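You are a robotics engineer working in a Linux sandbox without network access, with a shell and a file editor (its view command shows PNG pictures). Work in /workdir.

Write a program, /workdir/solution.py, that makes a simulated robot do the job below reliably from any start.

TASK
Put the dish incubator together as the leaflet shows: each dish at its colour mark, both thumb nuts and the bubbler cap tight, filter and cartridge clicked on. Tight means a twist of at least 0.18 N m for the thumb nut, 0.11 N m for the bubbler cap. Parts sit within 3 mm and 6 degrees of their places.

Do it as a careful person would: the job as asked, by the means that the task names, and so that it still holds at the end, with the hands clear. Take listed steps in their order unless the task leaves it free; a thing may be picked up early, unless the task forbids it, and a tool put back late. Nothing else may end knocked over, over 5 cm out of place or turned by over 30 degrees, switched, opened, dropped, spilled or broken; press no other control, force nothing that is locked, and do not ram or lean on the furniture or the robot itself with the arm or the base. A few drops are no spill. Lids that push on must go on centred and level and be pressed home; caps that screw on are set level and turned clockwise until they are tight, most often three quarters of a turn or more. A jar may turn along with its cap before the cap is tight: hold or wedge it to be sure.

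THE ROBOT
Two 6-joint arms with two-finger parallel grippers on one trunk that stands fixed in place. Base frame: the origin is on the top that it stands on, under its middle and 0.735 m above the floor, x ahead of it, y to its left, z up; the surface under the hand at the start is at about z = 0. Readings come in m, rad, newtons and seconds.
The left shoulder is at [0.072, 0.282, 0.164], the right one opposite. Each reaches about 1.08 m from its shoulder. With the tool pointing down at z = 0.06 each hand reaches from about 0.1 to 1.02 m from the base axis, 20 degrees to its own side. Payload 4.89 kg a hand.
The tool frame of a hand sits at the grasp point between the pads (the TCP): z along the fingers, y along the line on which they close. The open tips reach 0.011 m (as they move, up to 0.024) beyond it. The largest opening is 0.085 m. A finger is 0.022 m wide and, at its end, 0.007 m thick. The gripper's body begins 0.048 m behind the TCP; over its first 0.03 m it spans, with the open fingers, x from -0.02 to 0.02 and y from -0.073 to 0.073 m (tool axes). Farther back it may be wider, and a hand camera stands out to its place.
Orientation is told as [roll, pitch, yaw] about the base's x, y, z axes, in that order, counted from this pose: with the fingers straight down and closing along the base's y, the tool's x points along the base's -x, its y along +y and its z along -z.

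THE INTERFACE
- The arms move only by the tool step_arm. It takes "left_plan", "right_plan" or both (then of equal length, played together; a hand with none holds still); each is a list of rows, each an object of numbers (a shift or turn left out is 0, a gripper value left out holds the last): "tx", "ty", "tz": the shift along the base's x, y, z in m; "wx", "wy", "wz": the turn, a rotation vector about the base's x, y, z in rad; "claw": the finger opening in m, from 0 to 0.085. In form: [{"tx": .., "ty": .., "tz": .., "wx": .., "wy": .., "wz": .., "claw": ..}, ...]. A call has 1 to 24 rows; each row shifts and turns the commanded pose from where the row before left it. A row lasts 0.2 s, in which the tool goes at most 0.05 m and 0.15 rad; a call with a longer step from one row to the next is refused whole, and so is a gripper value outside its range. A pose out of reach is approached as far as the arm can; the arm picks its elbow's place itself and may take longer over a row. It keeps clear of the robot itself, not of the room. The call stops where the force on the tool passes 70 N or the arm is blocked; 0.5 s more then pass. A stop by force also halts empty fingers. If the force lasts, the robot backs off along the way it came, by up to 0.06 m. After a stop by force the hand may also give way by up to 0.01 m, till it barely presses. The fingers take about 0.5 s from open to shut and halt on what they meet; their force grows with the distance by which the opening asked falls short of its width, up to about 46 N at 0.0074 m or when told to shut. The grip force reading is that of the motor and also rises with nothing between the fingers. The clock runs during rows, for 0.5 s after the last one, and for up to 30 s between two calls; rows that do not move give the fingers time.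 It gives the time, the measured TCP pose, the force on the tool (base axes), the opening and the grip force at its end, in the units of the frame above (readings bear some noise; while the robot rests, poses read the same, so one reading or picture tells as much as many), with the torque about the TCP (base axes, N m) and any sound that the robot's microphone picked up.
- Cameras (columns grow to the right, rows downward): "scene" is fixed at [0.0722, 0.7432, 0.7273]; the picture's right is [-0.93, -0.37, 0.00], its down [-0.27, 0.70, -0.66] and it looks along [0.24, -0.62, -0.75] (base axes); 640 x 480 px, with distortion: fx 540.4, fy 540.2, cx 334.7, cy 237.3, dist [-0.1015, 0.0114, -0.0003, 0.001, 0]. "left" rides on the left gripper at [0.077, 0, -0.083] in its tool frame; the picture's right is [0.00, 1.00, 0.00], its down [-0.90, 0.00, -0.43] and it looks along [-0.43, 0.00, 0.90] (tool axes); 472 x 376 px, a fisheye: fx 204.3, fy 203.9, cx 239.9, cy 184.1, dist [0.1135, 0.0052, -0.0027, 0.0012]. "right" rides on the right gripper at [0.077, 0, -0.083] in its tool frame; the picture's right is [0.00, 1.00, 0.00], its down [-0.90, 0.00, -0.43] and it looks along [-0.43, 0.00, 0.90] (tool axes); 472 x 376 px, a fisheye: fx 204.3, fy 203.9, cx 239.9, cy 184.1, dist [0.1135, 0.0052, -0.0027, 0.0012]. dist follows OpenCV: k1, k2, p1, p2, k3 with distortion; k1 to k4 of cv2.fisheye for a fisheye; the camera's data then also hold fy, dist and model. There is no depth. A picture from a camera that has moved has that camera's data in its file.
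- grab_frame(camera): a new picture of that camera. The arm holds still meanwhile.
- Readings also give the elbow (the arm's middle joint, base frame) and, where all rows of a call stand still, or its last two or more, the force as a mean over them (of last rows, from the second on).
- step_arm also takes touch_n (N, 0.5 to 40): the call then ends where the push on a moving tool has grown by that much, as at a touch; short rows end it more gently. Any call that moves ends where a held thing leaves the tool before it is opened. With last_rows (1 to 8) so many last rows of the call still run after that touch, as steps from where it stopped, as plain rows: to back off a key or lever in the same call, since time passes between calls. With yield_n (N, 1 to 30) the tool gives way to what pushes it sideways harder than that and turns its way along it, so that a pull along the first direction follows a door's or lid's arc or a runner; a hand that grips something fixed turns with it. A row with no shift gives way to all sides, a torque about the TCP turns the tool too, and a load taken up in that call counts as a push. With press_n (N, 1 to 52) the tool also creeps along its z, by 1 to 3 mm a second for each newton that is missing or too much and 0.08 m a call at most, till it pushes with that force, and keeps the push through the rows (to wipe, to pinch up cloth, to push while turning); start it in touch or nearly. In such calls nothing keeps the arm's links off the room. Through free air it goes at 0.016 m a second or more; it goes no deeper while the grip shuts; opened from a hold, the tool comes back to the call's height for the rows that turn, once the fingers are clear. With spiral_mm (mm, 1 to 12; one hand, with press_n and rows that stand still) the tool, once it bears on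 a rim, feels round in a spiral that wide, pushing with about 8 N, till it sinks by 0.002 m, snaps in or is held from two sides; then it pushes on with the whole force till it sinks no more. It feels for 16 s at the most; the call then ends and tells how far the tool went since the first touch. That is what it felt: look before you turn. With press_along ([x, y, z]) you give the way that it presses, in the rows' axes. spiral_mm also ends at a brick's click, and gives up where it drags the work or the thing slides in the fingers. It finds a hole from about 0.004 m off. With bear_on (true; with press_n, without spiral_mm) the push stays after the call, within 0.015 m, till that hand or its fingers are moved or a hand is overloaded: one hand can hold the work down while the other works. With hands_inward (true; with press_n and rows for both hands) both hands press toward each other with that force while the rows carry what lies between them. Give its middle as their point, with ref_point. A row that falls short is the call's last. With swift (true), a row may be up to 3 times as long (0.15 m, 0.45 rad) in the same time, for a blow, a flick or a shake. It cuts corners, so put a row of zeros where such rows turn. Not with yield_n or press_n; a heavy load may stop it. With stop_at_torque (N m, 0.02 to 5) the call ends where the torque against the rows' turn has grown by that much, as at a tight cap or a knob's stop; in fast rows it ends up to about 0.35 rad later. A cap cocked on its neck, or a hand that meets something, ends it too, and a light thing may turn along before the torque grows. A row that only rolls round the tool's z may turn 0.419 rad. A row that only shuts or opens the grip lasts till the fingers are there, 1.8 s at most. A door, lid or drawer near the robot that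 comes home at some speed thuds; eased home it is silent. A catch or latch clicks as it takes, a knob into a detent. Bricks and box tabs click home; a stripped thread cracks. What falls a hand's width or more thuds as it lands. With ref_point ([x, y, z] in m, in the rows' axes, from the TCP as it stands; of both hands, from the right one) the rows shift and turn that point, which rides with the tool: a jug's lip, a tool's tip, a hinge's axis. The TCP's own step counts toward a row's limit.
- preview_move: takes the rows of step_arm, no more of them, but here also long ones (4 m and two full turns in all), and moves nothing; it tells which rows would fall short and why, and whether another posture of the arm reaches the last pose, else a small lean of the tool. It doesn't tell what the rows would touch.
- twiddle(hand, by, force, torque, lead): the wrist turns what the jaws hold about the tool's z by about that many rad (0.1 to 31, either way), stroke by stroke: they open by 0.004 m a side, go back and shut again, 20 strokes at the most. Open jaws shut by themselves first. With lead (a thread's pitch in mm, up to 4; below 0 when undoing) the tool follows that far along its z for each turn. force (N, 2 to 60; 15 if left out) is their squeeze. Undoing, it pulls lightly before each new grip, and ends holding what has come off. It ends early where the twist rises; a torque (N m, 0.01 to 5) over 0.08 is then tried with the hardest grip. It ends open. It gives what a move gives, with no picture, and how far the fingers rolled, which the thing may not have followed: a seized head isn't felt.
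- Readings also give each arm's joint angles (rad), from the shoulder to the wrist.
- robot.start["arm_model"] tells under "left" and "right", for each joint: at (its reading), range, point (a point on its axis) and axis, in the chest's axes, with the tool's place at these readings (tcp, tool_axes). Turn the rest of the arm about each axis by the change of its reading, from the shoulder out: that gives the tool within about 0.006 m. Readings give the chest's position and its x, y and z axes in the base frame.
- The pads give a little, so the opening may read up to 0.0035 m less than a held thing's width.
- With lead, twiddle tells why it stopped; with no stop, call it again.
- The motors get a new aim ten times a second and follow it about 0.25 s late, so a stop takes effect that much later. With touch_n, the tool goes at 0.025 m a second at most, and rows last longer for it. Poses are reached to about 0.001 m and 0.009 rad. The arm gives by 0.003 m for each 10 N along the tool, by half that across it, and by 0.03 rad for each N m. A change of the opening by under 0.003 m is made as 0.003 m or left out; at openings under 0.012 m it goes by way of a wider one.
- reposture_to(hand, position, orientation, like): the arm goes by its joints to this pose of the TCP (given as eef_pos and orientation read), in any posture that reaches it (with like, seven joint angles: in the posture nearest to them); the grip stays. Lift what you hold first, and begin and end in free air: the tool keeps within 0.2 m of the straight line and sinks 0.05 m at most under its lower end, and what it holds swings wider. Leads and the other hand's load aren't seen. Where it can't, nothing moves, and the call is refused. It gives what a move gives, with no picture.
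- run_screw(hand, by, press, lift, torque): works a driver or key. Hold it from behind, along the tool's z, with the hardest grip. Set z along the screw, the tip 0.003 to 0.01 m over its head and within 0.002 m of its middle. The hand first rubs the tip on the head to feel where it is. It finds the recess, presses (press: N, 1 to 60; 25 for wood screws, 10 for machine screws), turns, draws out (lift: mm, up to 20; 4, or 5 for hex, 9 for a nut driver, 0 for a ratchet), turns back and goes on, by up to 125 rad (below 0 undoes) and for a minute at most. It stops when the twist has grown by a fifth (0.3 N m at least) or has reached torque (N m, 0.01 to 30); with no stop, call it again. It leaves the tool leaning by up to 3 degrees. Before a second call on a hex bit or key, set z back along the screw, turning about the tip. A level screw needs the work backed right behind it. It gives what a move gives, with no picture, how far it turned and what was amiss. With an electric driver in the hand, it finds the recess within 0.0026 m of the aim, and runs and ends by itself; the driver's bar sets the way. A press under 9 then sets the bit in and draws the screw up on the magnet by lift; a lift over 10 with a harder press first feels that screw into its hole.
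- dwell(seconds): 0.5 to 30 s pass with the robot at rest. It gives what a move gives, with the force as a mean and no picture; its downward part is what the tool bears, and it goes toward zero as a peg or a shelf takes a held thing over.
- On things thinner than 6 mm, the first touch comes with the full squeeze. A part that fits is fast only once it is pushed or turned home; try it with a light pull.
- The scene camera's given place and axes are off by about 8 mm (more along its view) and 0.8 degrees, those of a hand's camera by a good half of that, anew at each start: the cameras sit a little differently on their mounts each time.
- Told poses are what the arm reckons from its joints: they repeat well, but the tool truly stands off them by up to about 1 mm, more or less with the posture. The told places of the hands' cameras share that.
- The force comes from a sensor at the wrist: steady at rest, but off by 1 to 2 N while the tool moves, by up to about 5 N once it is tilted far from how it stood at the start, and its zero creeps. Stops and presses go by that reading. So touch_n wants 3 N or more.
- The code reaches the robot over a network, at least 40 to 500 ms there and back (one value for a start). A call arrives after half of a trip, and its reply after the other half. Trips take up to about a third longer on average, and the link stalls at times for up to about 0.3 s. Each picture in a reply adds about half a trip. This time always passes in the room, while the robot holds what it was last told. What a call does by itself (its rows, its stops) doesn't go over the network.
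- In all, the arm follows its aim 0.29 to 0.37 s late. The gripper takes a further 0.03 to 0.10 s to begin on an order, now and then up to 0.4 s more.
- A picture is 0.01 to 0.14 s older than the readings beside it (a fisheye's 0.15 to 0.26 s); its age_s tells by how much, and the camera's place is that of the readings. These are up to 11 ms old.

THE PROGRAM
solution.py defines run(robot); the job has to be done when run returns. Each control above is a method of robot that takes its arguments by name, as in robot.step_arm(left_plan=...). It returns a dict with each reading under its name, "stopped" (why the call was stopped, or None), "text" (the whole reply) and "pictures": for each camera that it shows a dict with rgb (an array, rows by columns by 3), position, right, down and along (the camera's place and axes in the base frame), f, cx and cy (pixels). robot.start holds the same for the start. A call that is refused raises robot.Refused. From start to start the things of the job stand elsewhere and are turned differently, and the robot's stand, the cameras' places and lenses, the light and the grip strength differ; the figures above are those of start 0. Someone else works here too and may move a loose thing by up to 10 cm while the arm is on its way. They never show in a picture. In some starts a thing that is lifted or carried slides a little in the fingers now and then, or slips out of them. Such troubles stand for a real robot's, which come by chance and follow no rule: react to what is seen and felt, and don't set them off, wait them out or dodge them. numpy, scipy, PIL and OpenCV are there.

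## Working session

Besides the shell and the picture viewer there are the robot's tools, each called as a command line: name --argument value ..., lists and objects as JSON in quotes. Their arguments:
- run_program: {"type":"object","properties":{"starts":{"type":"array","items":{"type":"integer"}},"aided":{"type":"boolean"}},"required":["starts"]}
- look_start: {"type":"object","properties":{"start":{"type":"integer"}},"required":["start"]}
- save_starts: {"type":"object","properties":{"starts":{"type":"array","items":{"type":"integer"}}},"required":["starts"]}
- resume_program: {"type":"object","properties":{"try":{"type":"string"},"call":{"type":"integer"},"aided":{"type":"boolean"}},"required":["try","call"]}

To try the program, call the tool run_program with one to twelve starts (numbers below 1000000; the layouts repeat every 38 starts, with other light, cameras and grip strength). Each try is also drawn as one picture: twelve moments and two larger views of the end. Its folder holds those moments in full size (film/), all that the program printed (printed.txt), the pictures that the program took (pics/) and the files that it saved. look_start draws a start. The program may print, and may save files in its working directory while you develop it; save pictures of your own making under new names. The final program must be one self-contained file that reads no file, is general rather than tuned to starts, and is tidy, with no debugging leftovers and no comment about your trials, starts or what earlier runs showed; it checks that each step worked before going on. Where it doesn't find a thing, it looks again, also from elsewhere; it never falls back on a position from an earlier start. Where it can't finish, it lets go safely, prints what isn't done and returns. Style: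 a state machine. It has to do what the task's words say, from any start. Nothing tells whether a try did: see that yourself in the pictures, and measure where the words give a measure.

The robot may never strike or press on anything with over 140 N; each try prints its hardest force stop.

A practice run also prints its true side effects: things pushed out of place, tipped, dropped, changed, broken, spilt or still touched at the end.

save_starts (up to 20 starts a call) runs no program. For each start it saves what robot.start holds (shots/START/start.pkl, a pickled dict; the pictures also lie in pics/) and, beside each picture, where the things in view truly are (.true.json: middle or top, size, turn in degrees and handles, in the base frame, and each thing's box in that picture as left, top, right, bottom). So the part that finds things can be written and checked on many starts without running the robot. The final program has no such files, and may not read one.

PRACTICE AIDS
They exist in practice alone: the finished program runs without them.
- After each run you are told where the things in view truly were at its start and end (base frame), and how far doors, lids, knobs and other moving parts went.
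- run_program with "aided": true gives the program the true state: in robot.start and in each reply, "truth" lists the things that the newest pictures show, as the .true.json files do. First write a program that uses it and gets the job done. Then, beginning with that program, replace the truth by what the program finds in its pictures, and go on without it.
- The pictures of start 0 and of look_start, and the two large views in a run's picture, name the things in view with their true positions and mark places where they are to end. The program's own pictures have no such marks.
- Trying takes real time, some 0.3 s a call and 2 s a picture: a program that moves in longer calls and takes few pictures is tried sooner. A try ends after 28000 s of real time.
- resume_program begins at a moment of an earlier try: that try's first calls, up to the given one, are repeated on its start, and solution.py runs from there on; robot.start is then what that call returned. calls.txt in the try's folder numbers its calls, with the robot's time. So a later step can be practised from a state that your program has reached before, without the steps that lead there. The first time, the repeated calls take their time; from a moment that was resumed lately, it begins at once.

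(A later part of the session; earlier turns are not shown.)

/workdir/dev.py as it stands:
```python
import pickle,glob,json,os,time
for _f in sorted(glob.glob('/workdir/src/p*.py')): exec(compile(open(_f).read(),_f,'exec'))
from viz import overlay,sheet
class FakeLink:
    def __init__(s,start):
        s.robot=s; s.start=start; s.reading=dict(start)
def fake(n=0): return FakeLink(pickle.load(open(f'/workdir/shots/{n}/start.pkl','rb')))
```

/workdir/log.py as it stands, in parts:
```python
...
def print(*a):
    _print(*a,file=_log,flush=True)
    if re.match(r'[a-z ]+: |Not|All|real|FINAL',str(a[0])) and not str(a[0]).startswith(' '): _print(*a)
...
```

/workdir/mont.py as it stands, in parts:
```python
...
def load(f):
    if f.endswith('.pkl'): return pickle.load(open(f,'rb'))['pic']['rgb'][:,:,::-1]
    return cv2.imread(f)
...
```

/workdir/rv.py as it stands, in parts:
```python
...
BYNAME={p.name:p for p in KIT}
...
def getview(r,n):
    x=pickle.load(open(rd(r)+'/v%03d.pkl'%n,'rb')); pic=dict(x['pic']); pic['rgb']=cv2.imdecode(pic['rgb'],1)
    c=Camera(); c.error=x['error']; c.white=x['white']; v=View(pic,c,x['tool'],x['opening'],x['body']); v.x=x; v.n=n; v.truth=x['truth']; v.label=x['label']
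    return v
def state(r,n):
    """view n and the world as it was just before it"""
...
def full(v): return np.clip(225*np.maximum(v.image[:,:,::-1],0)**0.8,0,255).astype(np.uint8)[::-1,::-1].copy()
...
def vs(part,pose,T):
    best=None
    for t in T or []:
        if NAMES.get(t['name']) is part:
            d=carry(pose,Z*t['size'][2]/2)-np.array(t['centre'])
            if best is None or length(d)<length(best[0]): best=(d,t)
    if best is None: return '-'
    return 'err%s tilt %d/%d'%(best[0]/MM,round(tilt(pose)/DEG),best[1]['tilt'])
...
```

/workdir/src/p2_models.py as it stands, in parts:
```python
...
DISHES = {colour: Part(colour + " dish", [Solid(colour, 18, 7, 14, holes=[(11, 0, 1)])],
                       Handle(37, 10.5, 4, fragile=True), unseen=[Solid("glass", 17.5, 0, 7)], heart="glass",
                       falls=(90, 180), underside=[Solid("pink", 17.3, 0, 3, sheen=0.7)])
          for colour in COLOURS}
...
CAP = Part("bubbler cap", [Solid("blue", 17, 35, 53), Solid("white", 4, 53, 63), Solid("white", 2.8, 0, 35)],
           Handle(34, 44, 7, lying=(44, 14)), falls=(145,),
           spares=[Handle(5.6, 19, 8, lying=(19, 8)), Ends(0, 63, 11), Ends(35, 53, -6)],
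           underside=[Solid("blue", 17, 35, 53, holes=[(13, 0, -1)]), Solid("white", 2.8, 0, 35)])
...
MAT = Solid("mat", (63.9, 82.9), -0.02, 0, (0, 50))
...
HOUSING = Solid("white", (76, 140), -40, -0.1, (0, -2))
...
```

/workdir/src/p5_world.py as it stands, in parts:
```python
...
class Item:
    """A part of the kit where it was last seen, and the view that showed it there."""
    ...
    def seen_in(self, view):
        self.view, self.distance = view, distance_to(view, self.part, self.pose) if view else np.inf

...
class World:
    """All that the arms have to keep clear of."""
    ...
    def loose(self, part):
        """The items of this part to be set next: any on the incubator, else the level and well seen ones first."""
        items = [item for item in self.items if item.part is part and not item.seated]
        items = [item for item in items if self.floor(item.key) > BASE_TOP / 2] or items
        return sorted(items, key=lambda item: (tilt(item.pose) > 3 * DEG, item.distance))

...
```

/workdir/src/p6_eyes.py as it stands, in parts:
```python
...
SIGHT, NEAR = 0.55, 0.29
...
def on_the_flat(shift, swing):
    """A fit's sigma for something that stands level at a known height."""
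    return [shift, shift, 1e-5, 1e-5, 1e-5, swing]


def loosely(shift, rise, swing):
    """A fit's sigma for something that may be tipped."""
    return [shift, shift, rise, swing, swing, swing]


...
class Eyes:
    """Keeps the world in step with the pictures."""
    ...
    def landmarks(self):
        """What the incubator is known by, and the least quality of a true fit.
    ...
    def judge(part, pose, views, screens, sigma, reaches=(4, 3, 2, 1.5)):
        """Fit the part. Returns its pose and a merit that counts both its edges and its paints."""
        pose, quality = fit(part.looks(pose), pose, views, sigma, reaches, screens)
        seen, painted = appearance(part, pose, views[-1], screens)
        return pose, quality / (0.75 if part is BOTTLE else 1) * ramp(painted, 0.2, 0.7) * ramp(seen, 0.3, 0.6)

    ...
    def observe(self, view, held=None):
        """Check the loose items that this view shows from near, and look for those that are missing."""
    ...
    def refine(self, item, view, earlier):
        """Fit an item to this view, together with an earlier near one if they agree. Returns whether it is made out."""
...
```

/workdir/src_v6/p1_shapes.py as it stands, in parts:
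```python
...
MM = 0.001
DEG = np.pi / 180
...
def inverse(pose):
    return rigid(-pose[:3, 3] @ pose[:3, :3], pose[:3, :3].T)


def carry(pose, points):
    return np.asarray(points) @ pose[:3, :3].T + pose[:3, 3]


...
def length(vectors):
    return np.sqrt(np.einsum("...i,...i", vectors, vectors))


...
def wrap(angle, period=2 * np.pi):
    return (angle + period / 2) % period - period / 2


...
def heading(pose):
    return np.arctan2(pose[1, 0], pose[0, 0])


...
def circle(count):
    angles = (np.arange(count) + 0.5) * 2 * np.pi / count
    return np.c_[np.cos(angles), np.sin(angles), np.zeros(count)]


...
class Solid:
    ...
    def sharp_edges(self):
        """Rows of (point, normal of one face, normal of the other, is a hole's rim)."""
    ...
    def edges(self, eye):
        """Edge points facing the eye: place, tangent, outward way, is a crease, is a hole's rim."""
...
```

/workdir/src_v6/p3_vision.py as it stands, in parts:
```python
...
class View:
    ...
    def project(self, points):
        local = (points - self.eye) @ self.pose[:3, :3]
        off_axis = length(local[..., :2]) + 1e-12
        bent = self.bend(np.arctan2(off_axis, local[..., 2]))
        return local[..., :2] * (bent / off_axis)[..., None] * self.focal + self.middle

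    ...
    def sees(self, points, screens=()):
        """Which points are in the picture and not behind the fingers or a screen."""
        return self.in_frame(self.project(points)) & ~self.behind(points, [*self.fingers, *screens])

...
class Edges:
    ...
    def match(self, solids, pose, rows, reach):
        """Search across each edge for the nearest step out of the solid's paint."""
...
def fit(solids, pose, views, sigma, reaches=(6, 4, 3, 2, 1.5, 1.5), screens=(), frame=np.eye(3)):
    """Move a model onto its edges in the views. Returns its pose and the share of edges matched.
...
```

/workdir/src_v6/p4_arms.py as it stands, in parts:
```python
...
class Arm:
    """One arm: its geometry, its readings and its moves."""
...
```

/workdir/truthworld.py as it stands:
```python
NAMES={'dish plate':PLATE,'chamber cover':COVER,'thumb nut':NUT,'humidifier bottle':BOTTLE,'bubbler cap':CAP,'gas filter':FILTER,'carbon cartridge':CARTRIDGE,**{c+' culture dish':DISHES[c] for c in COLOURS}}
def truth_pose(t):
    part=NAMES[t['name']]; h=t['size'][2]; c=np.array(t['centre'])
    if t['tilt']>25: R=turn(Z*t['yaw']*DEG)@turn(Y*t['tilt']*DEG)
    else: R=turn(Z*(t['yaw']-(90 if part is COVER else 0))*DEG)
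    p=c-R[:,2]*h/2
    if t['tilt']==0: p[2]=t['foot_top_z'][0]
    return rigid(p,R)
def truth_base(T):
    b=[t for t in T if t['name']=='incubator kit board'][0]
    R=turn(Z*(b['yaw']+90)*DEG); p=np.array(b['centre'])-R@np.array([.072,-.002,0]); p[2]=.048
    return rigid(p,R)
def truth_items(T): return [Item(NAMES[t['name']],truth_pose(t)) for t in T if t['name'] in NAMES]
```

View /workdir/view/a.png

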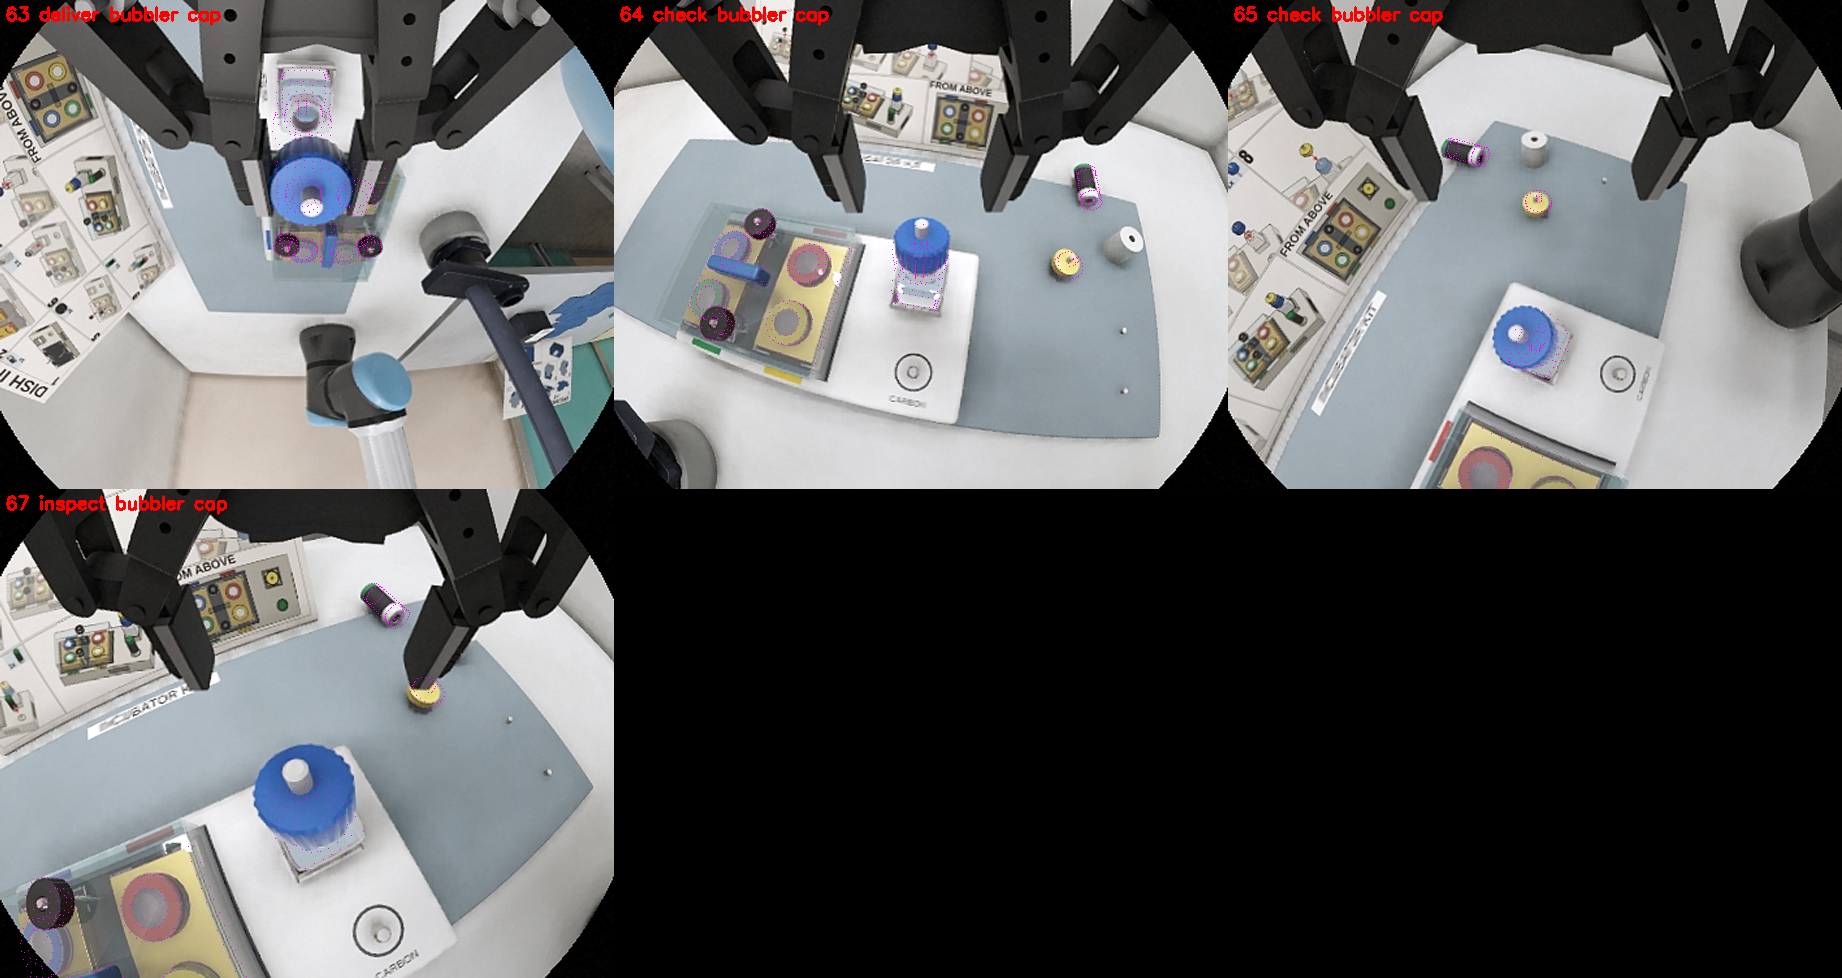

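```bash
cd /workdir && cp -r src src_v7 && cat > t63.py <<'E'
import re,glob,collections,numpy as np
D=collections.defaultdict(list)
for f in sorted(glob.glob('runs/03[0248]_*/log.txt')):
    for l in open(f):
        m=re.match(r'deliver +(\D+?) +c\d+ v(\d+).*base\[ *(\S+) +(\S+?) *\]',l)
        if m: D[m[1] if 'dish' not in m[1] or 'plate' in m[1] else 'dish'].append((np.hypot(float(m[3]),float(m[4])),f.split('/')[1],m[2]))
for k,v in D.items():
    v.sort(reverse=True); print(k,len(v),'median %.1f'%np.median([x[0] for x in v]),[('%.1f'%a,b,c) for a,b,c in v[:6]])
E
python3 t63.py; for f in runs/03[0248]_*/log.txt; do awk '/^deliver +bubbler/{p=1;printf "%s ", FILENAME;next} /^seat/{if(p)print "";p=0} p{gsub(/F \[.*/,""); gsub(/ +/," "); sub(/\. step_arm .*first touch:/,"SP"); sub(/feel True/,""); printf "%s",$0}' $f; done | cut -c6-260
```

```text
dish plate 99 median 0.6 [('1.8', '030_start136', '16'), ('1.8', '032_start129', '12'), ('1.7', '030_start137', '16'), ('1.4', '034_start164', '12'), ('1.4', '034_start179', '16'), ('1.4', '038_start154', '12')]
dish 186 median 0.6 [('1.9', '034_start166', '31'), ('1.9', '030_start148', '20'), ('1.8', '034_start166', '23'), ('1.7', '034_start153', '28'), ('1.6', '034_start166', '27'), ('1.6', '034_start165', '31')]
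cover 49 median 0.8 [('1.8', '034_start179', '38'), ('1.8', '030_start148', '38'), ('1.5', '030_start137', '43'), ('1.5', '030_start138', '38'), ('1.3', '034_start164', '38'), ('1.3', '030_start136', '38')]
thumb nut 93 median 0.7 [('1.9', '034_start166', '49'), ('1.6', '034_start166', '45'), ('1.6', '030_start145', '46'), ('1.5', '030_start134', '46'), ('1.4', '030_start135', '47'), ('1.3', '038_start162', '49')]
bottle 47 median 0.9 [('3.3', '038_start167', '50'), ('2.8', '032_start108', '62'), ('1.8', '034_start164', '50'), ('1.8', '032_start83', '58'), ('1.7', '032_start129', '63'), ('1.5', '034_start179', '53')]
bubbler cap 45 median 1.0 [('4.1', '038_start162', '63'), ('2.8', '038_start167', '56'), ('2.2', '034_start164', '54'), ('2.1', '034_start180', '56'), ('1.8', '032_start83', '62'), ('1.7', '034_start153', '60')]
gas filter 43 median 0.8 [('3.1', '038_start167', '60'), ('2.1', '034_start164', '58'), ('2.0', '034_start165', '65'), ('1.7', '030_start140', '71'), ('1.4', '034_start180', '60'), ('1.4', '034_start179', '61')]
cartridge 46 median 0.9 [('2.2', '038_start168', '64'), ('2.0', '038_start167', '64'), ('1.9', '034_start164', '64'), ('1.7', '032_start108', '77'), ('1.7', '030_start140', '77'), ('1.6', '030_start138', '64')]
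030_start134/log.txt   [0.1 0.1 0.7] 
030_start135/log.txt   [-0.1 0.9 4.1]  SP [0.0029, -0.0012, -0.0038]'] z 128.1 feel False [ 2.3 -0.2 2. ] 
030_start136/log.txt   [-0.1 -0.4 3.9]  SP [-0.0051, 0.0018, 0.0016]'] z 136.5  [-5.8 2. 3.8]   [1.1 1.1 4.3]  SP [-0.0012, -0.0001, -0.0002]'] z 135.3  [0.3 1.3 3.8]  SP [0.0023, -0.0005, 0.0002]'] z 135.3  [-0.7 0.9 3.9]  SP [0.0017, 0.0006, -0.0035]', 
030_start137/log.txt   [0.3 0.5 3.5]  SP [-0.0037, 0.0026, 0.0002]'] z 127.7  [-4.4 2.7 4.1]   [1.7 0.8 3.6]  SP [-0.0002, 0.0003, -0.0038]', 'stopped in row 4 (right hand): it sank and bears again, or is held from two sides'] z 123.5
030_start138/log.txt   [-0.8 -0.1 4. ]  SP [-0.0028, 0.0043, 0.0016]'] z 136.6 feel False [-3.6 5.4 6.1]   [1.3 0.7 4.5]  SP [0.0047, 0.0001, -0.0031]', 'stopped in row 4 (right hand): it sank and bears again, or is held from two sides'] z 132.5
030_start139/log.txt   [-0. 0.4 4. ]  SP [0.0057, -0.0018, -0.003]'] z 132.1  [ 5.7 -0.9 0.8] 
030_start140/log.txt   [-0.1 0.8 4.8]  SP [-0.0044, 0.0029, 0.0006]'] z 136.3  [1.3 0.7 4.7]  SP [0.0008, 0.0006, -0.0041]'] z 131.9
030_start145/log.txt   [-0.1 0.1 4.6]  SP [0.0016, 0.0045, -0.0032]', 'stopped in row 4 (right hand): it sank and bears again, or is held from two sides'] z 125.4
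030_start147/log.txt   [0.3 0.1 3.7]  SP [0.0029, -0.0014, -0.0043]'] z 126.9  [ 3.3 -1.3 -0.7] 
030_start150/log.txt   [-0.1 0.4 4.6]  SP [-0.0007, 0.0051, -0.0028]'] z 125.9
032_start108/log.txt   [ 0.6 -0.3 3.9]  SP [0.0052, -0.0005, 0.0]'] z 127.9  [ 5.6 -0.8 3.9]   [1.2 1.3 4. ]  SP [0.002, 0.0005, -0.0002]'] z 127.8 feel False [3.9 1.4 4.6]   [0.1 0.9 4.1]  SP [0.0061, 0.0015, 0.0003]'] z 128.5 feel False [7.6 2.3 4.7]   
032_start116/log.txt   [-0.2 -0.1 1. ] 
032_start120/log.txt   [-0.4 -0.3 4.2]  SP [-0.0021, -0.0026, -0.0001]'] z 135.1  [1.8 0.3 4.2]  SP [-0.0024, 0.0018, -0.0037]', 'stopped in row 4 (right hand): it sank and bears again, or is held from two sides'] z 131.5
032_start122/log.txt   [ 0.1 -0.3 0.4] 
032_start124/log.txt   [0.3 0.2 3.6]  SP [0.0039, -0.0043, 0.0002]'] z 131.6  [ 4.4 -4.6 4. ]   [1.2 1.4 3.7]  SP [0.0019, 0.0008, 0.0001]'] z 131.3 feel False [3.8 2.3 3.6]   [ 0. 1.2 -0.4] 
032_start125/log.txt   [ 0.2 -0.2 4.3]  SP [-0.0036, 0.0043, -0.0003]'] z 127.5  [2. 1.1 4.1]  SP [-0.0041, -0.0021, -0.0035]'] z 124.4
032_start129/log.txt   [ 0.3 -0.2 3.6]  SP [-0.0027, -0.0012, -0.0033]', 'stopped in row 4 (right hand): it sank and bears again, or is held from two sides'] z 131.6
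032_start130/log.txt   [ 0.2 -0.4 3.4]  SP [0.0055, -0.0009, 0.0024]'] z 137.1 feel False [ 5.3 -1.2 6.3]   [2.3 0.7 3.8] 
032_start149/log.txt   [0.8 0.6 0.4] 
032_start151/log.txt   [-0.4 0.3 0. ] 
032_start83/log.txt   [0.3 0.2 2.7]  SP [-0.001, 0.003, -0.0004]'] z 133.3 feel False [-0.9 4.5 4. ]   [1.1 0.3 2.6]  SP [0.0022, -0.0002, -0.0004]'] z 133.4 feel False [ 3.2 -1.3 3.5]   [0.4 1.8 2.6]  SP [-0.0003, -0.0041, -0.0002]'] z 133.6 feel False [
034_start152/log.txt   [-0.2 -0.7 4.1]  SP [0.0062, -0.0044, 0.0014]'] z 142.0  [ 5.9 -5.8 5.3]   [1.6 0.9 4.1] 
034_start153/log.txt   [ 0.1 -0.4 4.3]  SP [-0.0039, 0.0006, -0.0035]'] z 132.0  [-4.1 0.5 1. ] 
034_start155/log.txt   [ 0.5 -0.3 0. ] 
034_start156/log.txt   [-0.5 0.3 0.3] 
034_start157/log.txt   [-0. -0.4 4. ]  SP [0.0045, -0.0049, -0.0027]'] z 132.5  [ 4.2 -5.2 1.3] 
034_start161/log.txt   [-0.1 0.4 3.5]  SP [-0.0025, 0.005, -0.0002]'] z 127.5 feel False [-2.4 5.5 3.6]   [0.8 0.3 4. ]  SP [-0.0002, -0.0003, -0.0041]'] z 123.7 feel False [-0.1 0.5 0.9] 
034_start164/log.txt   [ 0.4 -0.8 -0.3] 
034_start165/log.txt   [ 0.3 -0.5 4.2]  SP [-0.0011, 0.0024, -0.0037]'] z 124.6
034_start166/log.txt   [0.6 0.2 4.1]  SP [0.0009, 0.001, -0.0033]', 'stopped in row 4 (right hand): it sank and bears again, or is held from two sides'] z 132.0
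034_start179/log.txt   [-0.3 0.3 -1.3] 
034_start180/log.txt   [-0.1 -0.1 3.4]  SP [-0.0025, 0.0047, 0.0029]'] z 137.6  [-2.4 4.8 6.3]   [1.3 0.7 3. ] 
038_start154/log.txt   [-0. -0.5 4.4]  SP [0.0009, 0.0029, -0.0038]'] z 133.6  [1.3 2.8 0.7] 
038_start158/log.txt   [-0.1 -0.2 -0.3] 
038_start159/log.txt   [ 0.2 -0.5 4.2]  SP [0.0018, -0.0002, -0.0041]', 'stopped in row 4 (left hand): it sank and bears again, or is held from two sides'] z 131.2
038_start160/log.txt bubbler cap: the right hand did not get where it was sent: stopped in row 13 (right hand): the held thing left the tool; the commanded pose is now the measured onerecover bubbler cap c301 v56 t990 r2299 cpu0.0 seek bubbler cap c305 v5
038_start162/log.txt   [0.1 0.1 4.4]  SP [-0.0047, -0.0046, -0.0014]'] z 126.8  [1.2 1. 5.8]   [1.7 0.5 3.7] 
038_start163/log.txt   [ 0.1 -0.7 0.2] 
038_start167/log.txt   [ 0.4 -0.3 3.1]  SP [-0.001, -0.0014, -0.0042]', 'stopped in row 4 (right hand): it sank and bears again, or is held from two sides'] z 130.4
038_start168/log.txt   [-0.2 -0. -0.3] 
038_start169/log.txt   [ 0.5 -0.2 0.3] 
038_start170/log.txt   [0.7 0.5 0.1] 
038_start171/log.txt   [ 0.6 -0.1 4.5]  SP [0.0016, 0.0026, -0.0038]'] z 131.8  [2.2 2.1 0.6] 
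038_start224/log.txt   [ 0.8 -0.4 3. ]  SP [-0.0018, 0.001, -0.0003]'] z 126.8  [1.8 0.9 3.2]  SP [-0.0057, -0.0019, -0.0035]', 'stopped in row 4 (right hand): it sank and bears again, or is held from two sides'] z 123.8
```

```bash
cd /workdir && cat src/p3_vision.py
```

```text
# ---------------------------------------------------------------- pictures

CLEAR_PAINTS = ("glass", "water")
BLENDS_WITH = {"black": ("hand", "mat"), "water": ("board",)}
VIVID_PAINTS = (*COLOURS, "pink", "black", "water")


def ramp(value, low, high):
    return np.clip((value - low) / (high - low), 0, 1)


def likeness(paint, colours, sheen=0.0):
    """How far white-balanced colours look like this paint, from 0 to 1. A sheen makes a paint look paler."""
    red, green, blue = np.moveaxis(colours, -1, 0)
    top, low = colours.max(-1), colours.min(-1)
    scale = top + 0.06
    depth = scale - sheen * low
    if paint == "red":
        return ramp((red - np.maximum(green, blue)) / depth, 0.28, 0.42)
    if paint == "green":
        return ramp((green - np.maximum(red, blue)) / depth, 0.10, 0.22)
    if paint == "blue":
        return ramp((blue - red) / depth, 0.25, 0.40) * ramp((blue - green) / depth, 0.08, 0.18)
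    if paint == "yellow":
        return ramp((np.minimum(red, green) - blue) / depth, 0.17, 0.30)
    if paint == "pink":
        return ramp((red - green) / depth, 0.08, 0.16) * ramp(blue - green, -0.02, 0.02) * ramp(low / scale, 0.5, 0.6)
    tint = (blue - red) / scale
    if paint == "black":
        grey = ramp(top, 0.55, 0.42) * ramp((top - low) / scale, 0.13, 0.07)
        shining = ramp(top - sheen, 0.55, 0.42) * ramp((top - low) / scale, 0.07, 0.04)
        return np.maximum.reduce([ramp(top, 0.2, 0.12), grey, shining])
    if paint == "water":
        return ramp(top, 0.3, 0.4) * ramp(tint, 0.05, 0.11) * ramp(tint, 0.45, 0.35)
    if paint == "board":
        return ramp(top, 0.2, 0.3) * ramp(tint, 0.04, 0.09)
    if paint == "mat":
        return ramp(top, 0.62, 0.45) * ramp(top - low, 0.16, 0.09)
    if paint == "white":
        return ramp(top, 0.3, 0.5) * ramp(tint, 0.12, 0.05) * ramp((top - low) / scale, 0.25, 0.15)
    return ramp(top, 0.3, 0.5) * ramp(tint, -0.04, 0.0) * ramp((top - low) / scale, 0.42, 0.32)


class Camera:
    """What has been learnt about a hand's camera: its mount's error and its white."""

    def __init__(self):
        self.error = np.zeros(9)  # shift, turn, then scale and centre of the lens
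        self.white = None


class View:
    """One picture from a hand's camera."""

    def __init__(self, picture, camera, tool, opening, body=np.zeros((0, 4))):
        self.picture, self.camera, self.tool, self.body = picture, camera, tool, body
        axes = np.array([picture["right"], picture["down"], picture["along"]], float).T
        self.told = rigid(picture["position"], turn(rotvec(axes)))
        self.fingers = [(solid, tool) for solid in finger_solids(opening)]
        rgb = np.asarray(picture["rgb"], np.float32)
        if camera.white is None:
            camera.white = self.bench_white(rgb)
        self.image = rgb / camera.white
        self.recalibrate()

    @staticmethod
    def bench_white(rgb):
        pixels = rgb[:len(rgb) // 2].reshape(-1, 3)
        level = pixels.min(1)
        low, high = np.percentile(level, [72, 92])
        return np.median(pixels[(level >= low) & (level <= high)], axis=0).astype(np.float32)

    def recalibrate(self):
        error, picture = self.camera.error, self.picture
        self.pose = self.told @ rigid(error[:3], turn(error[3:6]))
        self.eye = self.pose[:3, 3]
        self.focal = np.array([picture["f"], picture["fy"]]) * (1 + error[6])
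        self.middle = np.array([picture["cx"], picture["cy"]]) - 0.5 + error[7:9] * picture["f"]

    def bend(self, angle):
        return angle * np.polyval([*self.picture["dist"][::-1], 1], angle ** 2)

    def project(self, points):
        local = (points - self.eye) @ self.pose[:3, :3]
        off_axis = length(local[..., :2]) + 1e-12
        bent = self.bend(np.arctan2(off_axis, local[..., 2]))
        return local[..., :2] * (bent / off_axis)[..., None] * self.focal + self.middle

    def ray(self, pixels):
        flat = (pixels - self.middle) / self.focal
        angles = np.linspace(0, 1.4, 200)
        angle = np.interp(length(flat), self.bend(angles), angles)[..., None]
        return np.concatenate([unit(flat) * np.sin(angle), np.cos(angle)], -1) @ self.pose[:3, :3].T

    def at_height(self, pixels, height):
        rays = self.ray(pixels)
        return self.eye + rays * ((height - self.eye[2]) / np.minimum(rays[..., 2:], -0.05))

    def in_frame(self, pixels, margin=4):
        size = np.array(self.image.shape[1::-1])
        inside = ((pixels > margin) & (pixels < size - 1 - margin)).all(-1)
        return inside & (length(pixels - self.middle) < 0.51 * size[0] - margin)

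    def colours(self, pixels):
        grid = pixels.reshape(len(pixels), -1, 2).astype(np.float32)
        sampled = cv2.remap(self.image, grid, None, cv2.INTER_CUBIC, borderMode=cv2.BORDER_REPLICATE)
        return sampled.reshape(*pixels.shape[:-1], 3)

    def paint_at(self, paint, points, sheen=0.0):
        return likeness(paint, self.colours(self.project(points)), sheen)

    def behind(self, points, screens):
        hidden = np.zeros(len(points), bool)
        for solid, pose in screens:
            back = inverse(pose)
            hidden |= solid.hides(carry(back, points), carry(back, self.eye))
        return hidden

    def sees(self, points, screens=()):
        """Which points are in the picture and not behind the fingers or a screen."""
        return self.in_frame(self.project(points)) & ~self.behind(points, [*self.fingers, *screens])

    def blends(self, points, paint, screens):
        """Which points are seen against something of this paint."""
        alike = (paint, *BLENDS_WITH.get(paint, ()))
        backdrop = [screen for screen in [*self.fingers, *screens] if screen[0].paint in alike]
        return self.behind(2 * points - self.eye, backdrop)

    def off_sight_line(self, points, target):
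        """How far points are from the line between the eye and target."""
        way, offsets = target - self.eye, points - self.eye
        return length(offsets - np.clip(offsets @ way / (way @ way), 0, 1)[..., None] * way)

    def may_matter(self, screen, part, pose):
        """Whether a screen may be in front of the part or right behind it."""
        solid, place = screen
        gap = self.off_sight_line(carry(place, solid.centre), 2 * carry(pose, part.middle) - self.eye)
        return gap < 1.5 * part.bound + length(solid.half)

    def shows_robot_at(self, point):
        return (self.off_sight_line(self.body[:, :3], point) < self.body[:, 3]).any()


# ---------------------------------------------------------------- fitting models to pictures

PIXEL_NOISE = 0.8


class Edges:
    """A model's edge points in one view, each matched with an edge of the picture."""

    def __init__(self, solids, pose, view, reach, screens=()):
        eye = carry(inverse(pose), view.eye)
        groups = [solid.edges(eye) for solid in solids]
        owner = np.repeat(np.arange(len(solids)), [len(group) for group in groups])
        rows = np.vstack(groups)
        lifted = rows[:, :3] + 0.1 * MM * unit(eye - rows[:, :3])
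        due = np.where(rows[:, 9], 0.1, np.where(rows[:, 10], 0.7, 1.0))
        for index, solid in enumerate(solids):
            if solid.paint == "glass":
                due[owner == index] *= 0.4
            if solid.paint not in CLEAR_PAINTS:
                due[(owner != index) & solid.hides(lifted, eye)] = 0
        seen = (due > 0) & view.sees(carry(pose, lifted), screens)
        beside = carry(pose, rows[:, :3] + 2 * MM * unit(rows[:, 6:9]))
        for index, solid in enumerate(solids):
            outline = seen & (owner == index) & ~rows[:, 9:].any(1)
            if solid.paint in VIVID_PAINTS and outline.any():
                own = [(other, pose) for other in solids if other is not solid and other.paint == solid.paint]
                due[outline] *= ~view.blends(beside[outline], solid.paint, [*screens, *own])
        seen &= due > 0
        self.view, self.owner, self.local = view, owner[seen], rows[seen, :3]
        self.due, self.due_hidden, self.leak = due[seen], due[~seen].sum(), 0
        self.normal, self.target, self.weight = np.zeros((0, 2)), np.zeros((0, 2)), np.zeros(0)
        if seen.any():
            self.match(solids, pose, rows[seen], reach)

    def match(self, solids, pose, rows, reach):
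        """Search across each edge for the nearest step out of the solid's paint."""
        view = self.view
        pixels = view.project(carry(pose, self.local))
        tangent = unit(view.project(carry(pose, self.local + 0.1 * MM * rows[:, 3:6])) - pixels)
        outward = view.project(carry(pose, self.local + 0.1 * MM * rows[:, 6:9])) - pixels
        normal = tangent[:, ::-1] * (1, -1)
        normal *= np.sign((normal * outward).sum(1) + 1e-12)[:, None]
        pad = 4
        steps = np.arange(-round(2 * reach) - pad, round(2 * reach) + pad + 1) / 2
        line = pixels[:, None] + steps[:, None] * normal[:, None]
        profile = sum(view.colours(line + side * tangent[:, None]) for side in (-0.8, 0, 0.8)) / 3
        slope, level = length(np.gradient(profile ** 2, axis=1)), profile.mean((1, 2))[:, None]
        contrast = np.tanh(length(profile[:, :-2 * pad] - profile[:, 2 * pad:]) / (0.07 + 0.12 * level))
        like = np.zeros_like(slope)
        for index in np.unique(self.owner):
            solid, own = solids[index], self.owner == index
            sheen = solid.sheen * ramp(np.percentile(profile[own, 0].min(-1), 75), 0.37, 0.63)
            like[own] = likeness(solid.paint, profile[own], sheen)
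            if solid.paint == "water":
                tint = cv2.blur((profile[own, :, 2] - profile[own, :, 0]) / level[own], (5, 1))
                slope[own] = -np.gradient(tint, axis=1)
                contrast[own] = ramp(tint[:, :-2 * pad] - tint[:, 2 * pad:], 0.01, 0.09)
        inner, outer = like[:, :-2 * pad], like[:, 2 * pad:]
        before, peak, after = (slope[:, pad + k:slope.shape[1] - pad + k] for k in (-1, 0, 1))
        crease, hole = rows[:, 9:10] > 0, rows[:, 10:11] > 0
        vivid = np.array([solid.paint in VIVID_PAINTS for solid in solids])[self.owner, None] & ~crease & ~hole
        shade = np.log(np.abs(profile).max(-1) + 0.06)
        more_paint = outer * ramp(shade[:, 2 * pad:] - shade[:, :-2 * pad], 0.45, 0.25)
        merit = contrast * inner * np.where(crease, outer, np.where(vivid, 1 - 0.8 * more_paint, 1 - 0.4 * outer))
        self.leak = (like[:, -1] * ramp(shade[:, -1] - shade[:, 0], 0.45, 0.25)) @ vivid[:, 0]
        merit *= (peak >= before) & (peak > after)
        steps = steps[pad:-pad]
        best = np.arange(len(rows)), (merit * np.exp(-0.5 * (steps / reach) ** 2)).argmax(1)
        curve = np.minimum(before - 2 * peak + after, -1e-9)[best]
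        offset = steps[best[1]] + np.clip(0.25 * (before - after)[best] / curve, -0.25, 0.25)
        self.normal, self.target, self.weight = normal, pixels + offset[:, None] * normal, merit[best]

    def misses(self, pose):
        """Distances in pixels from the model's edge points to their matches."""
        return ((self.view.project(carry(pose, self.local)) - self.target) * self.normal).sum(1)


def solve_step(misses, weight, offset, sigma, scale):
    """One robust Gauss-Newton step on offset, which is expected to be within sigma of zero."""
    now = misses(offset)
    slopes = np.stack([misses(offset + 1e-5 * axis) - now for axis in np.eye(len(offset))], 1) / 1e-5
    weight = weight / (1 + (now / scale) ** 2) / PIXEL_NOISE ** 2
    information = slopes.T @ (slopes * weight[:, None]) + np.diag(sigma ** -2.0)
    return offset - np.linalg.solve(information, slopes.T @ (weight * now) + offset / sigma ** 2)


def fit(solids, pose, views, sigma, reaches=(6, 4, 3, 2, 1.5, 1.5), screens=(), frame=np.eye(3)):
    """Move a model onto its edges in the views. Returns its pose and the share of edges matched.

    sigma tells how sure the given pose is: three shifts and three turns along frame's axes.
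    With nine more values, the error of the views' camera is fitted as well.
    """
    pivot, camera = carry(pose, solids[0].centre), views[0].camera
    known_error = camera.error

    def moved(offset):
        if len(offset) > 6:
            camera.error = known_error + offset[6:]
            for view in views:
                view.recalibrate()
        return rigid(pivot + frame @ offset[:3], turn(frame @ offset[3:6])) @ shifted(pose, -pivot)

    def misses(offset):
        placed = moved(offset)
        return np.concatenate([edges.misses(placed) for edges in found])

    offset = np.zeros(len(sigma))
    for reach in reaches:
        found = [Edges(solids, moved(offset), view, reach, screens) for view in views]
        weight = np.concatenate([edges.weight for edges in found])
        if len(weight) < 8:
            return pose, 0.0
        for scale in (reach / 2, reach / 4):
            offset = solve_step(misses, weight, offset, np.asarray(sigma), scale)
    due, hidden = np.concatenate([edges.due for edges in found]), sum(edges.due_hidden for edges in found)
    matched = due @ (weight * np.exp(-0.5 * (misses(offset) / PIXEL_NOISE) ** 2)) - sum(edges.leak for edges in found)
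    return moved(offset), min(matched / due.sum(), (matched + 0.4 * hidden) / (due.sum() + hidden))


def appearance(part, pose, view, screens):
    """How much of the part's near side is in sight, and how much of that has the part's paints."""
    eye, facing, seen, painted = carry(inverse(pose), view.eye), 0, 1e-9, 0
    for solid in part.looks(pose):
        points, normals = part.skins[solid]
        points = points + 0.1 * MM * normals
        weight = np.maximum((unit(eye - points) * normals).sum(1), 0) ** 2
        for other in part.looks(pose):
            if other is not solid and other.paint != "glass":
                weight[other.hides(points, eye)] = 0
        points = carry(pose, points)
        facing += weight.sum()
        weight *= view.sees(points, screens)
        seen += weight.sum()
        painted += weight @ view.paint_at(solid.paint, points, solid.sheen)
    return seen / facing, painted / seen
```

```bash
cd /workdir && cat > t64.py <<'E'
from rv import *
import sys
def berr(b,T):
    for t in T or []:
        if 'base' in t['name']:
            return (carry(b,(0,-.002,0))-t['centre'])[:2]/MM, wrap(heading(b)-t['yaw']*DEG,np.pi/2)/DEG
for r,ns in [('038_start162',range(50,66)),('038_start167',range(42,66)),('034_start164',range(42,60))]:
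    for n in ns:
        v,w,e=state(r,n); solids,lq=e.landmarks()
        dishes=[d.shown[0] for d in DISHES.values() if MAT not in solids]
        screens=[s for s in e.screens() if s[0] not in (HOUSING,MAT,*dishes)]
        outline=carry(w.base,np.vstack([s.sharp_edges()[:,:3]+s.centre for s in solids]))
        seen=v.sees(outline,screens).mean(); d=length(v.eye-w.base[:3,3])
        if d>NEAR or seen<0.4: continue
        pose,q=fit(solids,w.base,[v],on_the_flat(2*MM,.5*DEG),(4,3,2,1.5),screens)
        c=outline.mean(0); el=np.degrees(np.arcsin((v.eye-c)[2]/length(v.eye-c)))
        a,b=berr(w.base,v.truth),berr(pose,v.truth)
        print(r,n,v.label,v.x['side'],v.x['part'],'d %.2f dl %.2f el %.0f seen %.2f q %.2f'%(d,length(v.eye-c),el,seen,q),a and '%s %.1f -> %s %.1f'%(*a,*b))
E
python3 t64.py
```

```text
038_start162 50 check right thumb nut d 0.24 dl 0.22 el 62 seen 0.93 q 0.34 [-0.5  1.2] 1.0 -> [-0.1  1.4] 1.1
038_start162 53 inspect right bottle d 0.22 dl 0.22 el 44 seen 0.53 q 0.39 [0.9 2.4] 0.1 -> [ 1.5 -1. ] 0.6
038_start162 55 deliver right bottle d 0.20 dl 0.21 el 52 seen 0.82 q 0.41 [ 1.5 -1. ] 0.6 -> [-0.5  0.6] 0.3
038_start162 56 check right bottle d 0.22 dl 0.22 el 55 seen 0.83 q 0.43 [-0.5  0.6] 0.3 -> [-0.8  0.4] 0.2
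038_start162 63 deliver right bubbler cap d 0.28 dl 0.29 el 48 seen 0.41 q 0.25 [-0.8  0.4] 0.2 -> [3.9 1.4] 0.2
038_start162 64 check right bubbler cap d 0.25 dl 0.26 el 57 seen 0.86 q 0.41 [3.9 1.4] 0.2 -> [-0.1  0.7] 0.6
038_start167 42 deliver left thumb nut d 0.20 dl 0.18 el 71 seen 0.94 q 0.22 [0.1 0.5] 0.1 -> [0.1 0.3] 0.1
038_start167 43 check left thumb nut d 0.22 dl 0.20 el 73 seen 0.96 q 0.28 [0.1 0.3] 0.1 -> [0.3 0.5] 0.3
038_start167 46 deliver left thumb nut d 0.23 dl 0.21 el 54 seen 0.81 q 0.26 [0.3 0.5] 0.3 -> [0.5 0.7] 0.6
038_start167 47 check left thumb nut d 0.25 dl 0.23 el 58 seen 0.94 q 0.24 [0.5 0.7] 0.6 -> [0.  1.1] 0.4
038_start167 50 deliver right bottle d 0.23 dl 0.24 el 53 seen 0.56 q 0.36 [0.  1.1] 0.4 -> [-1.4  3. ] 0.6
038_start167 51 check right bottle d 0.26 dl 0.28 el 42 seen 0.72 q 0.26 [-1.4  3. ] 0.6 -> [-2.6  0.9] 0.6
038_start167 57 check right bubbler cap d 0.28 dl 0.29 el 50 seen 0.65 q 0.35 [-2.6  0.9] 0.6 -> [-2.5  1.7] 0.8
038_start167 60 deliver right gas filter d 0.27 dl 0.28 el 48 seen 0.59 q 0.40 [-2.5  1.7] 0.8 -> [-2.6  1.6] 0.8
038_start167 64 deliver left cartridge d 0.24 dl 0.26 el 40 seen 0.77 q 0.18 [-2.6  1.6] 0.8 -> [-0.6  1.9] 0.3
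038_start167 65 check left cartridge d 0.23 dl 0.23 el 53 seen 0.82 q 0.35 [-0.6  1.9] 0.3 -> [-0.3  0.9] 0.2
034_start164 42 deliver right thumb nut d 0.21 dl 0.20 el 86 seen 0.93 q 0.26 [-1.   0.7] -1.1 -> [0.3 0.6] 0.2
034_start164 43 check right thumb nut d 0.22 dl 0.21 el 83 seen 0.98 q 0.30 [0.3 0.6] 0.2 -> [ 0.3 -0.2] 0.5
034_start164 46 deliver right thumb nut d 0.22 dl 0.21 el 58 seen 0.85 q 0.38 [ 0.3 -0.2] 0.5 -> [0.5 1.1] 0.5
034_start164 47 check right thumb nut d 0.24 dl 0.23 el 62 seen 0.91 q 0.34 [0.5 1.1] 0.5 -> [0.6 1. ] 0.5
034_start164 50 deliver right bottle d 0.21 dl 0.21 el 53 seen 0.83 q 0.42 [0.6 1. ] 0.5 -> [-1.8 -0.4] 0.5
034_start164 51 check right bottle d 0.22 dl 0.23 el 56 seen 0.84 q 0.41 [-1.8 -0.4] 0.5 -> [-1.6 -0.2] 0.5
034_start164 54 deliver right bubbler cap d 0.20 dl 0.21 el 42 seen 0.48 q 0.20 [-1.6 -0.2] 0.5 -> [-1.6 -1.5] 0.9
034_start164 55 check right bubbler cap d 0.27 dl 0.27 el 55 seen 0.81 q 0.42 [-1.6 -1.5] 0.9 -> [-2.1 -0.1] 0.6
034_start164 58 deliver right gas filter d 0.26 dl 0.27 el 54 seen 0.86 q 0.41 [-2.1 -0.1] 0.6 -> [-2.1 -0.1] 0.6
034_start164 59 check right gas filter d 0.28 dl 0.29 el 56 seen 0.87 q 0.40 [-2.1 -0.1] 0.6 -> [-1.9 -0.1] 0.5
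```

```bash
cd /workdir && cat > t65.py <<'E'
from rv import *
import sys
from multiprocessing import Pool
def berr(b,T):
    for t in T or []:
        if 'base' in t['name']:
            dy=wrap(heading(b)-t['yaw']*DEG,np.pi/2)
            return (carry(b,(0,-.002,0))-t['centre'])[:2]/MM
def one(r):
    out=[]
    for f in sorted(glob.glob(r+'/v*.pkl')):
        n=int(f[-7:-4]); x=pickle.load(open(f,'rb'))
        if x['label']=='survey': continue
        v=getview(r,n); L=fake(0); w=World([Arm(L,'left'),Arm(L,'right')]); w.base,w.bench,w.leaflet_shift=x['base'],x['bench'],x['shift']
        e=Eyes(w); e.marks=x['marks']
        for name,pose,seated,dist,vn in x['items']:
            it=Item(BYNAME[name],pose); it.seated=seated; w.items.append(it)
        solids,lq=e.landmarks()
        dishes=[d.shown[0] for d in DISHES.values() if MAT not in solids]
        screens=[s for s in e.screens() if s[0] not in (HOUSING,MAT,*dishes)]
        outline=carry(w.base,np.vstack([s.sharp_edges()[:,:3]+s.centre for s in solids]))
        seen=v.sees(outline,screens).mean(); d=length(v.eye-w.base[:3,3])
        if d>NEAR or seen<0.4: continue
        a=berr(w.base,v.truth)
        if a is None: continue
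        res=[]
        for sg in [(2,.5),(.5,.2),(.2,.1),(.1,.05)]:
            pose,q=fit(solids,w.base,[v],on_the_flat(sg[0]*MM,sg[1]*DEG),(4,3,2,1.5),screens); res.append((length(berr(pose,v.truth)),q))
        out.append((r,n,x['label'],x['part'],MAT in solids,d,seen,length(a),res))
    return out
if __name__=='__main__':
    R=sum(Pool(2).map(one,sorted(glob.glob('/workdir/runs/03[48]_*'))),[]); pickle.dump(R,open('t65.pkl','wb'))
    for mat in (True,False):
        for lo,hi in [(.4,.5),(.5,.6),(.6,.75),(.75,1.01)]:
            S=[x for x in R if x[4]==mat and lo<=x[6]<hi]
            if S: print(mat,lo,hi,len(S),'before %.2f'%np.mean([x[7] for x in S]),['%.2f/%.1f'%(np.mean([x[8][k][0] for x in S]),np.max([x[8][k][0] for x in S])) for k in range(4)],collections.Counter(x[2] for x in S))
E
time python3 t65.py
```

```text
True 0.4 0.5 18 before 0.75 ['0.80/1.8', '0.76/1.7', '0.66/1.3', '0.73/1.4'] Counter({'inspect': 7, 'deliver': 6, 'approach': 5})
True 0.5 0.6 69 before 0.83 ['0.77/2.7', '0.73/2.7', '0.66/1.7', '0.78/3.1'] Counter({'deliver': 50, 'inspect': 13, 'approach': 6})
True 0.6 0.75 104 before 0.85 ['0.84/3.2', '0.82/3.0', '0.72/2.4', '0.76/3.2'] Counter({'deliver': 84, 'inspect': 16, 'approach': 2, 'check': 2})
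True 0.75 1.01 143 before 0.68 ['0.75/3.0', '0.74/2.9', '0.69/2.0', '0.67/2.0'] Counter({'check': 118, 'inspect': 20, 'deliver': 4, 'seek': 1})
False 0.4 0.5 40 before 0.86 ['1.18/4.1', '0.99/2.4', '0.85/2.2', '0.85/2.0'] Counter({'check': 18, 'deliver': 11, 'approach': 6, 'inspect': 3, 'seek': 2})
False 0.5 0.6 25 before 1.13 ['1.13/3.3', '1.10/3.2', '1.08/3.0', '1.09/3.0'] Counter({'deliver': 10, 'check': 7, 'approach': 5, 'inspect': 3})
False 0.6 0.75 27 before 1.02 ['1.14/3.0', '1.10/2.9', '1.04/3.3', '1.01/3.3'] Counter({'deliver': 12, 'check': 8, 'approach': 4, 'inspect': 3})
False 0.75 1.01 297 before 0.81 ['0.77/2.1', '0.76/2.6', '0.76/3.0', '0.78/4.0'] Counter({'check': 148, 'deliver': 111, 'review': 27, 'seek': 7, 'inspect': 4})
real	1m5.623s
user	2m1.688s
sys	0m0.745s
```

```bash
cd /workdir && cat > t66.py <<'E'
from rv import *
r='038_start162'
v,w,e=state(r,67); it=[i for i in w.items if i.part is CAP][0]
V=[getview(r,n) for n in (64,65,66)]
print(vs(CAP,it.pose,v.truth))
for sel in [(0,),(1,),(2,),(0,1),(1,2),(0,1,2)]:
    for reaches in [(4,3,2,1.5),(10,7,5,3,2,1.5)]:
        p,m=e.judge(CAP,it.pose,[V[i] for i in sel],e.screens(it),loosely(5*MM,4*MM,15*DEG),reaches)
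        print(sel,reaches,'%.2f'%m,vs(CAP,p,v.truth))
it.pose=p; it.seen_in(V[-1]); e.observe(v); L=w.loose(CAP); print([vs(CAP,i.pose,v.truth) for i in L])
print(e.refine(L[0],v,V[-1]),vs(CAP,L[0].pose,v.truth))
E
python3 t66.py; ls runs/038_start162/s*.pkl | tail -12
```

```text
err[-4.6  0.5 -2.5] tilt 0/17
(0,) (4, 3, 2, 1.5) 0.55 err[1.1 2.5 0.9] tilt 5/17
(0,) (10, 7, 5, 3, 2, 1.5) 0.55 err[1.3 2.6 0.3] tilt 5/17
(1,) (4, 3, 2, 1.5) 0.49 err[ 3.6  4.3 -3.1] tilt 8/17
(1,) (10, 7, 5, 3, 2, 1.5) 0.52 err[ 4.2  5.5 -3.5] tilt 10/17
(2,) (4, 3, 2, 1.5) 0.04 err[ 5.   2.2 -3.5] tilt 16/17
(2,) (10, 7, 5, 3, 2, 1.5) 0.57 err[ 7.   3.2 -4.2] tilt 11/17
(0, 1) (4, 3, 2, 1.5) 0.47 err[ 3.6  4.1 -3.8] tilt 7/17
(0, 1) (10, 7, 5, 3, 2, 1.5) 0.47 err[ 4.5  5.4 -5.1] tilt 10/17
(1, 2) (4, 3, 2, 1.5) 0.20 err[ 6.8  1.5 -2.2] tilt 21/17
(1, 2) (10, 7, 5, 3, 2, 1.5) 0.49 err[ 7.3  1.9 -0.1] tilt 13/17
(0, 1, 2) (4, 3, 2, 1.5) 0.40 err[ 7.2  4.7 -2.8] tilt 21/17
(0, 1, 2) (10, 7, 5, 3, 2, 1.5) 0.47 err[ 6.5  3.7 -5. ] tilt 10/17
['err[ 6.5  3.7 -5. ] tilt 10/17']
True err[ 6.4  3.4 -4.5] tilt 11/17
runs/038_start162/s201.pkl
runs/038_start162/s239.pkl
runs/038_start162/s277.pkl
runs/038_start162/s286.pkl
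runs/038_start162/s307.pkl
runs/038_start162/s311.pkl
runs/038_start162/s330.pkl
runs/038_start162/s370.pkl
runs/038_start162/s375.pkl
runs/038_start162/s387.pkl
runs/038_start162/s394.pkl
runs/038_start162/s404.pkl
```

```bash
cd /workdir && cat >> t66.py <<'E'
p=L[0].pose; print('axis',p[:3,2]*100,'key',L[0].key/MM,[ (t['name'],t['centre'],t['tilt'],t['yaw']) for t in v.truth if 'cap' in t['name'] or 'bottle' in t['name']])
ims=[]
for u in V+[v]:
    c=u.project(L[0].key); s=0.05*u.focal[0]/length(u.eye-L[0].key); k=220/s
    M=np.float32([[k,0,220-k*c[0]],[0,k,220-k*c[1]]]); im=cv2.warpAffine(full(u)[::-1,::-1].copy(),M,(440,440),flags=cv2.INTER_CUBIC)
    eye=carry(inverse(p),u.eye)
    for so in CAP.shown:
        for q in u.project(carry(p,so.edges(eye)[::2,:3])): cv2.circle(im,tuple(int(a) for a in M@[*q,1]),1,(255,0,255),-1)
    ims.append(im)
cv2.imwrite('view/a.png',np.hstack(ims))
E
python3 t66.py | tail -1
```

```text
axis [-18.   -2.9  98.3] key [ 293.2 -147.   118.8] [('humidifier bottle', [0.286, -0.152, 0.082], 0, -167.0), ('bubbler cap', [0.289, -0.15, 0.111], 17, 133.0)]
```

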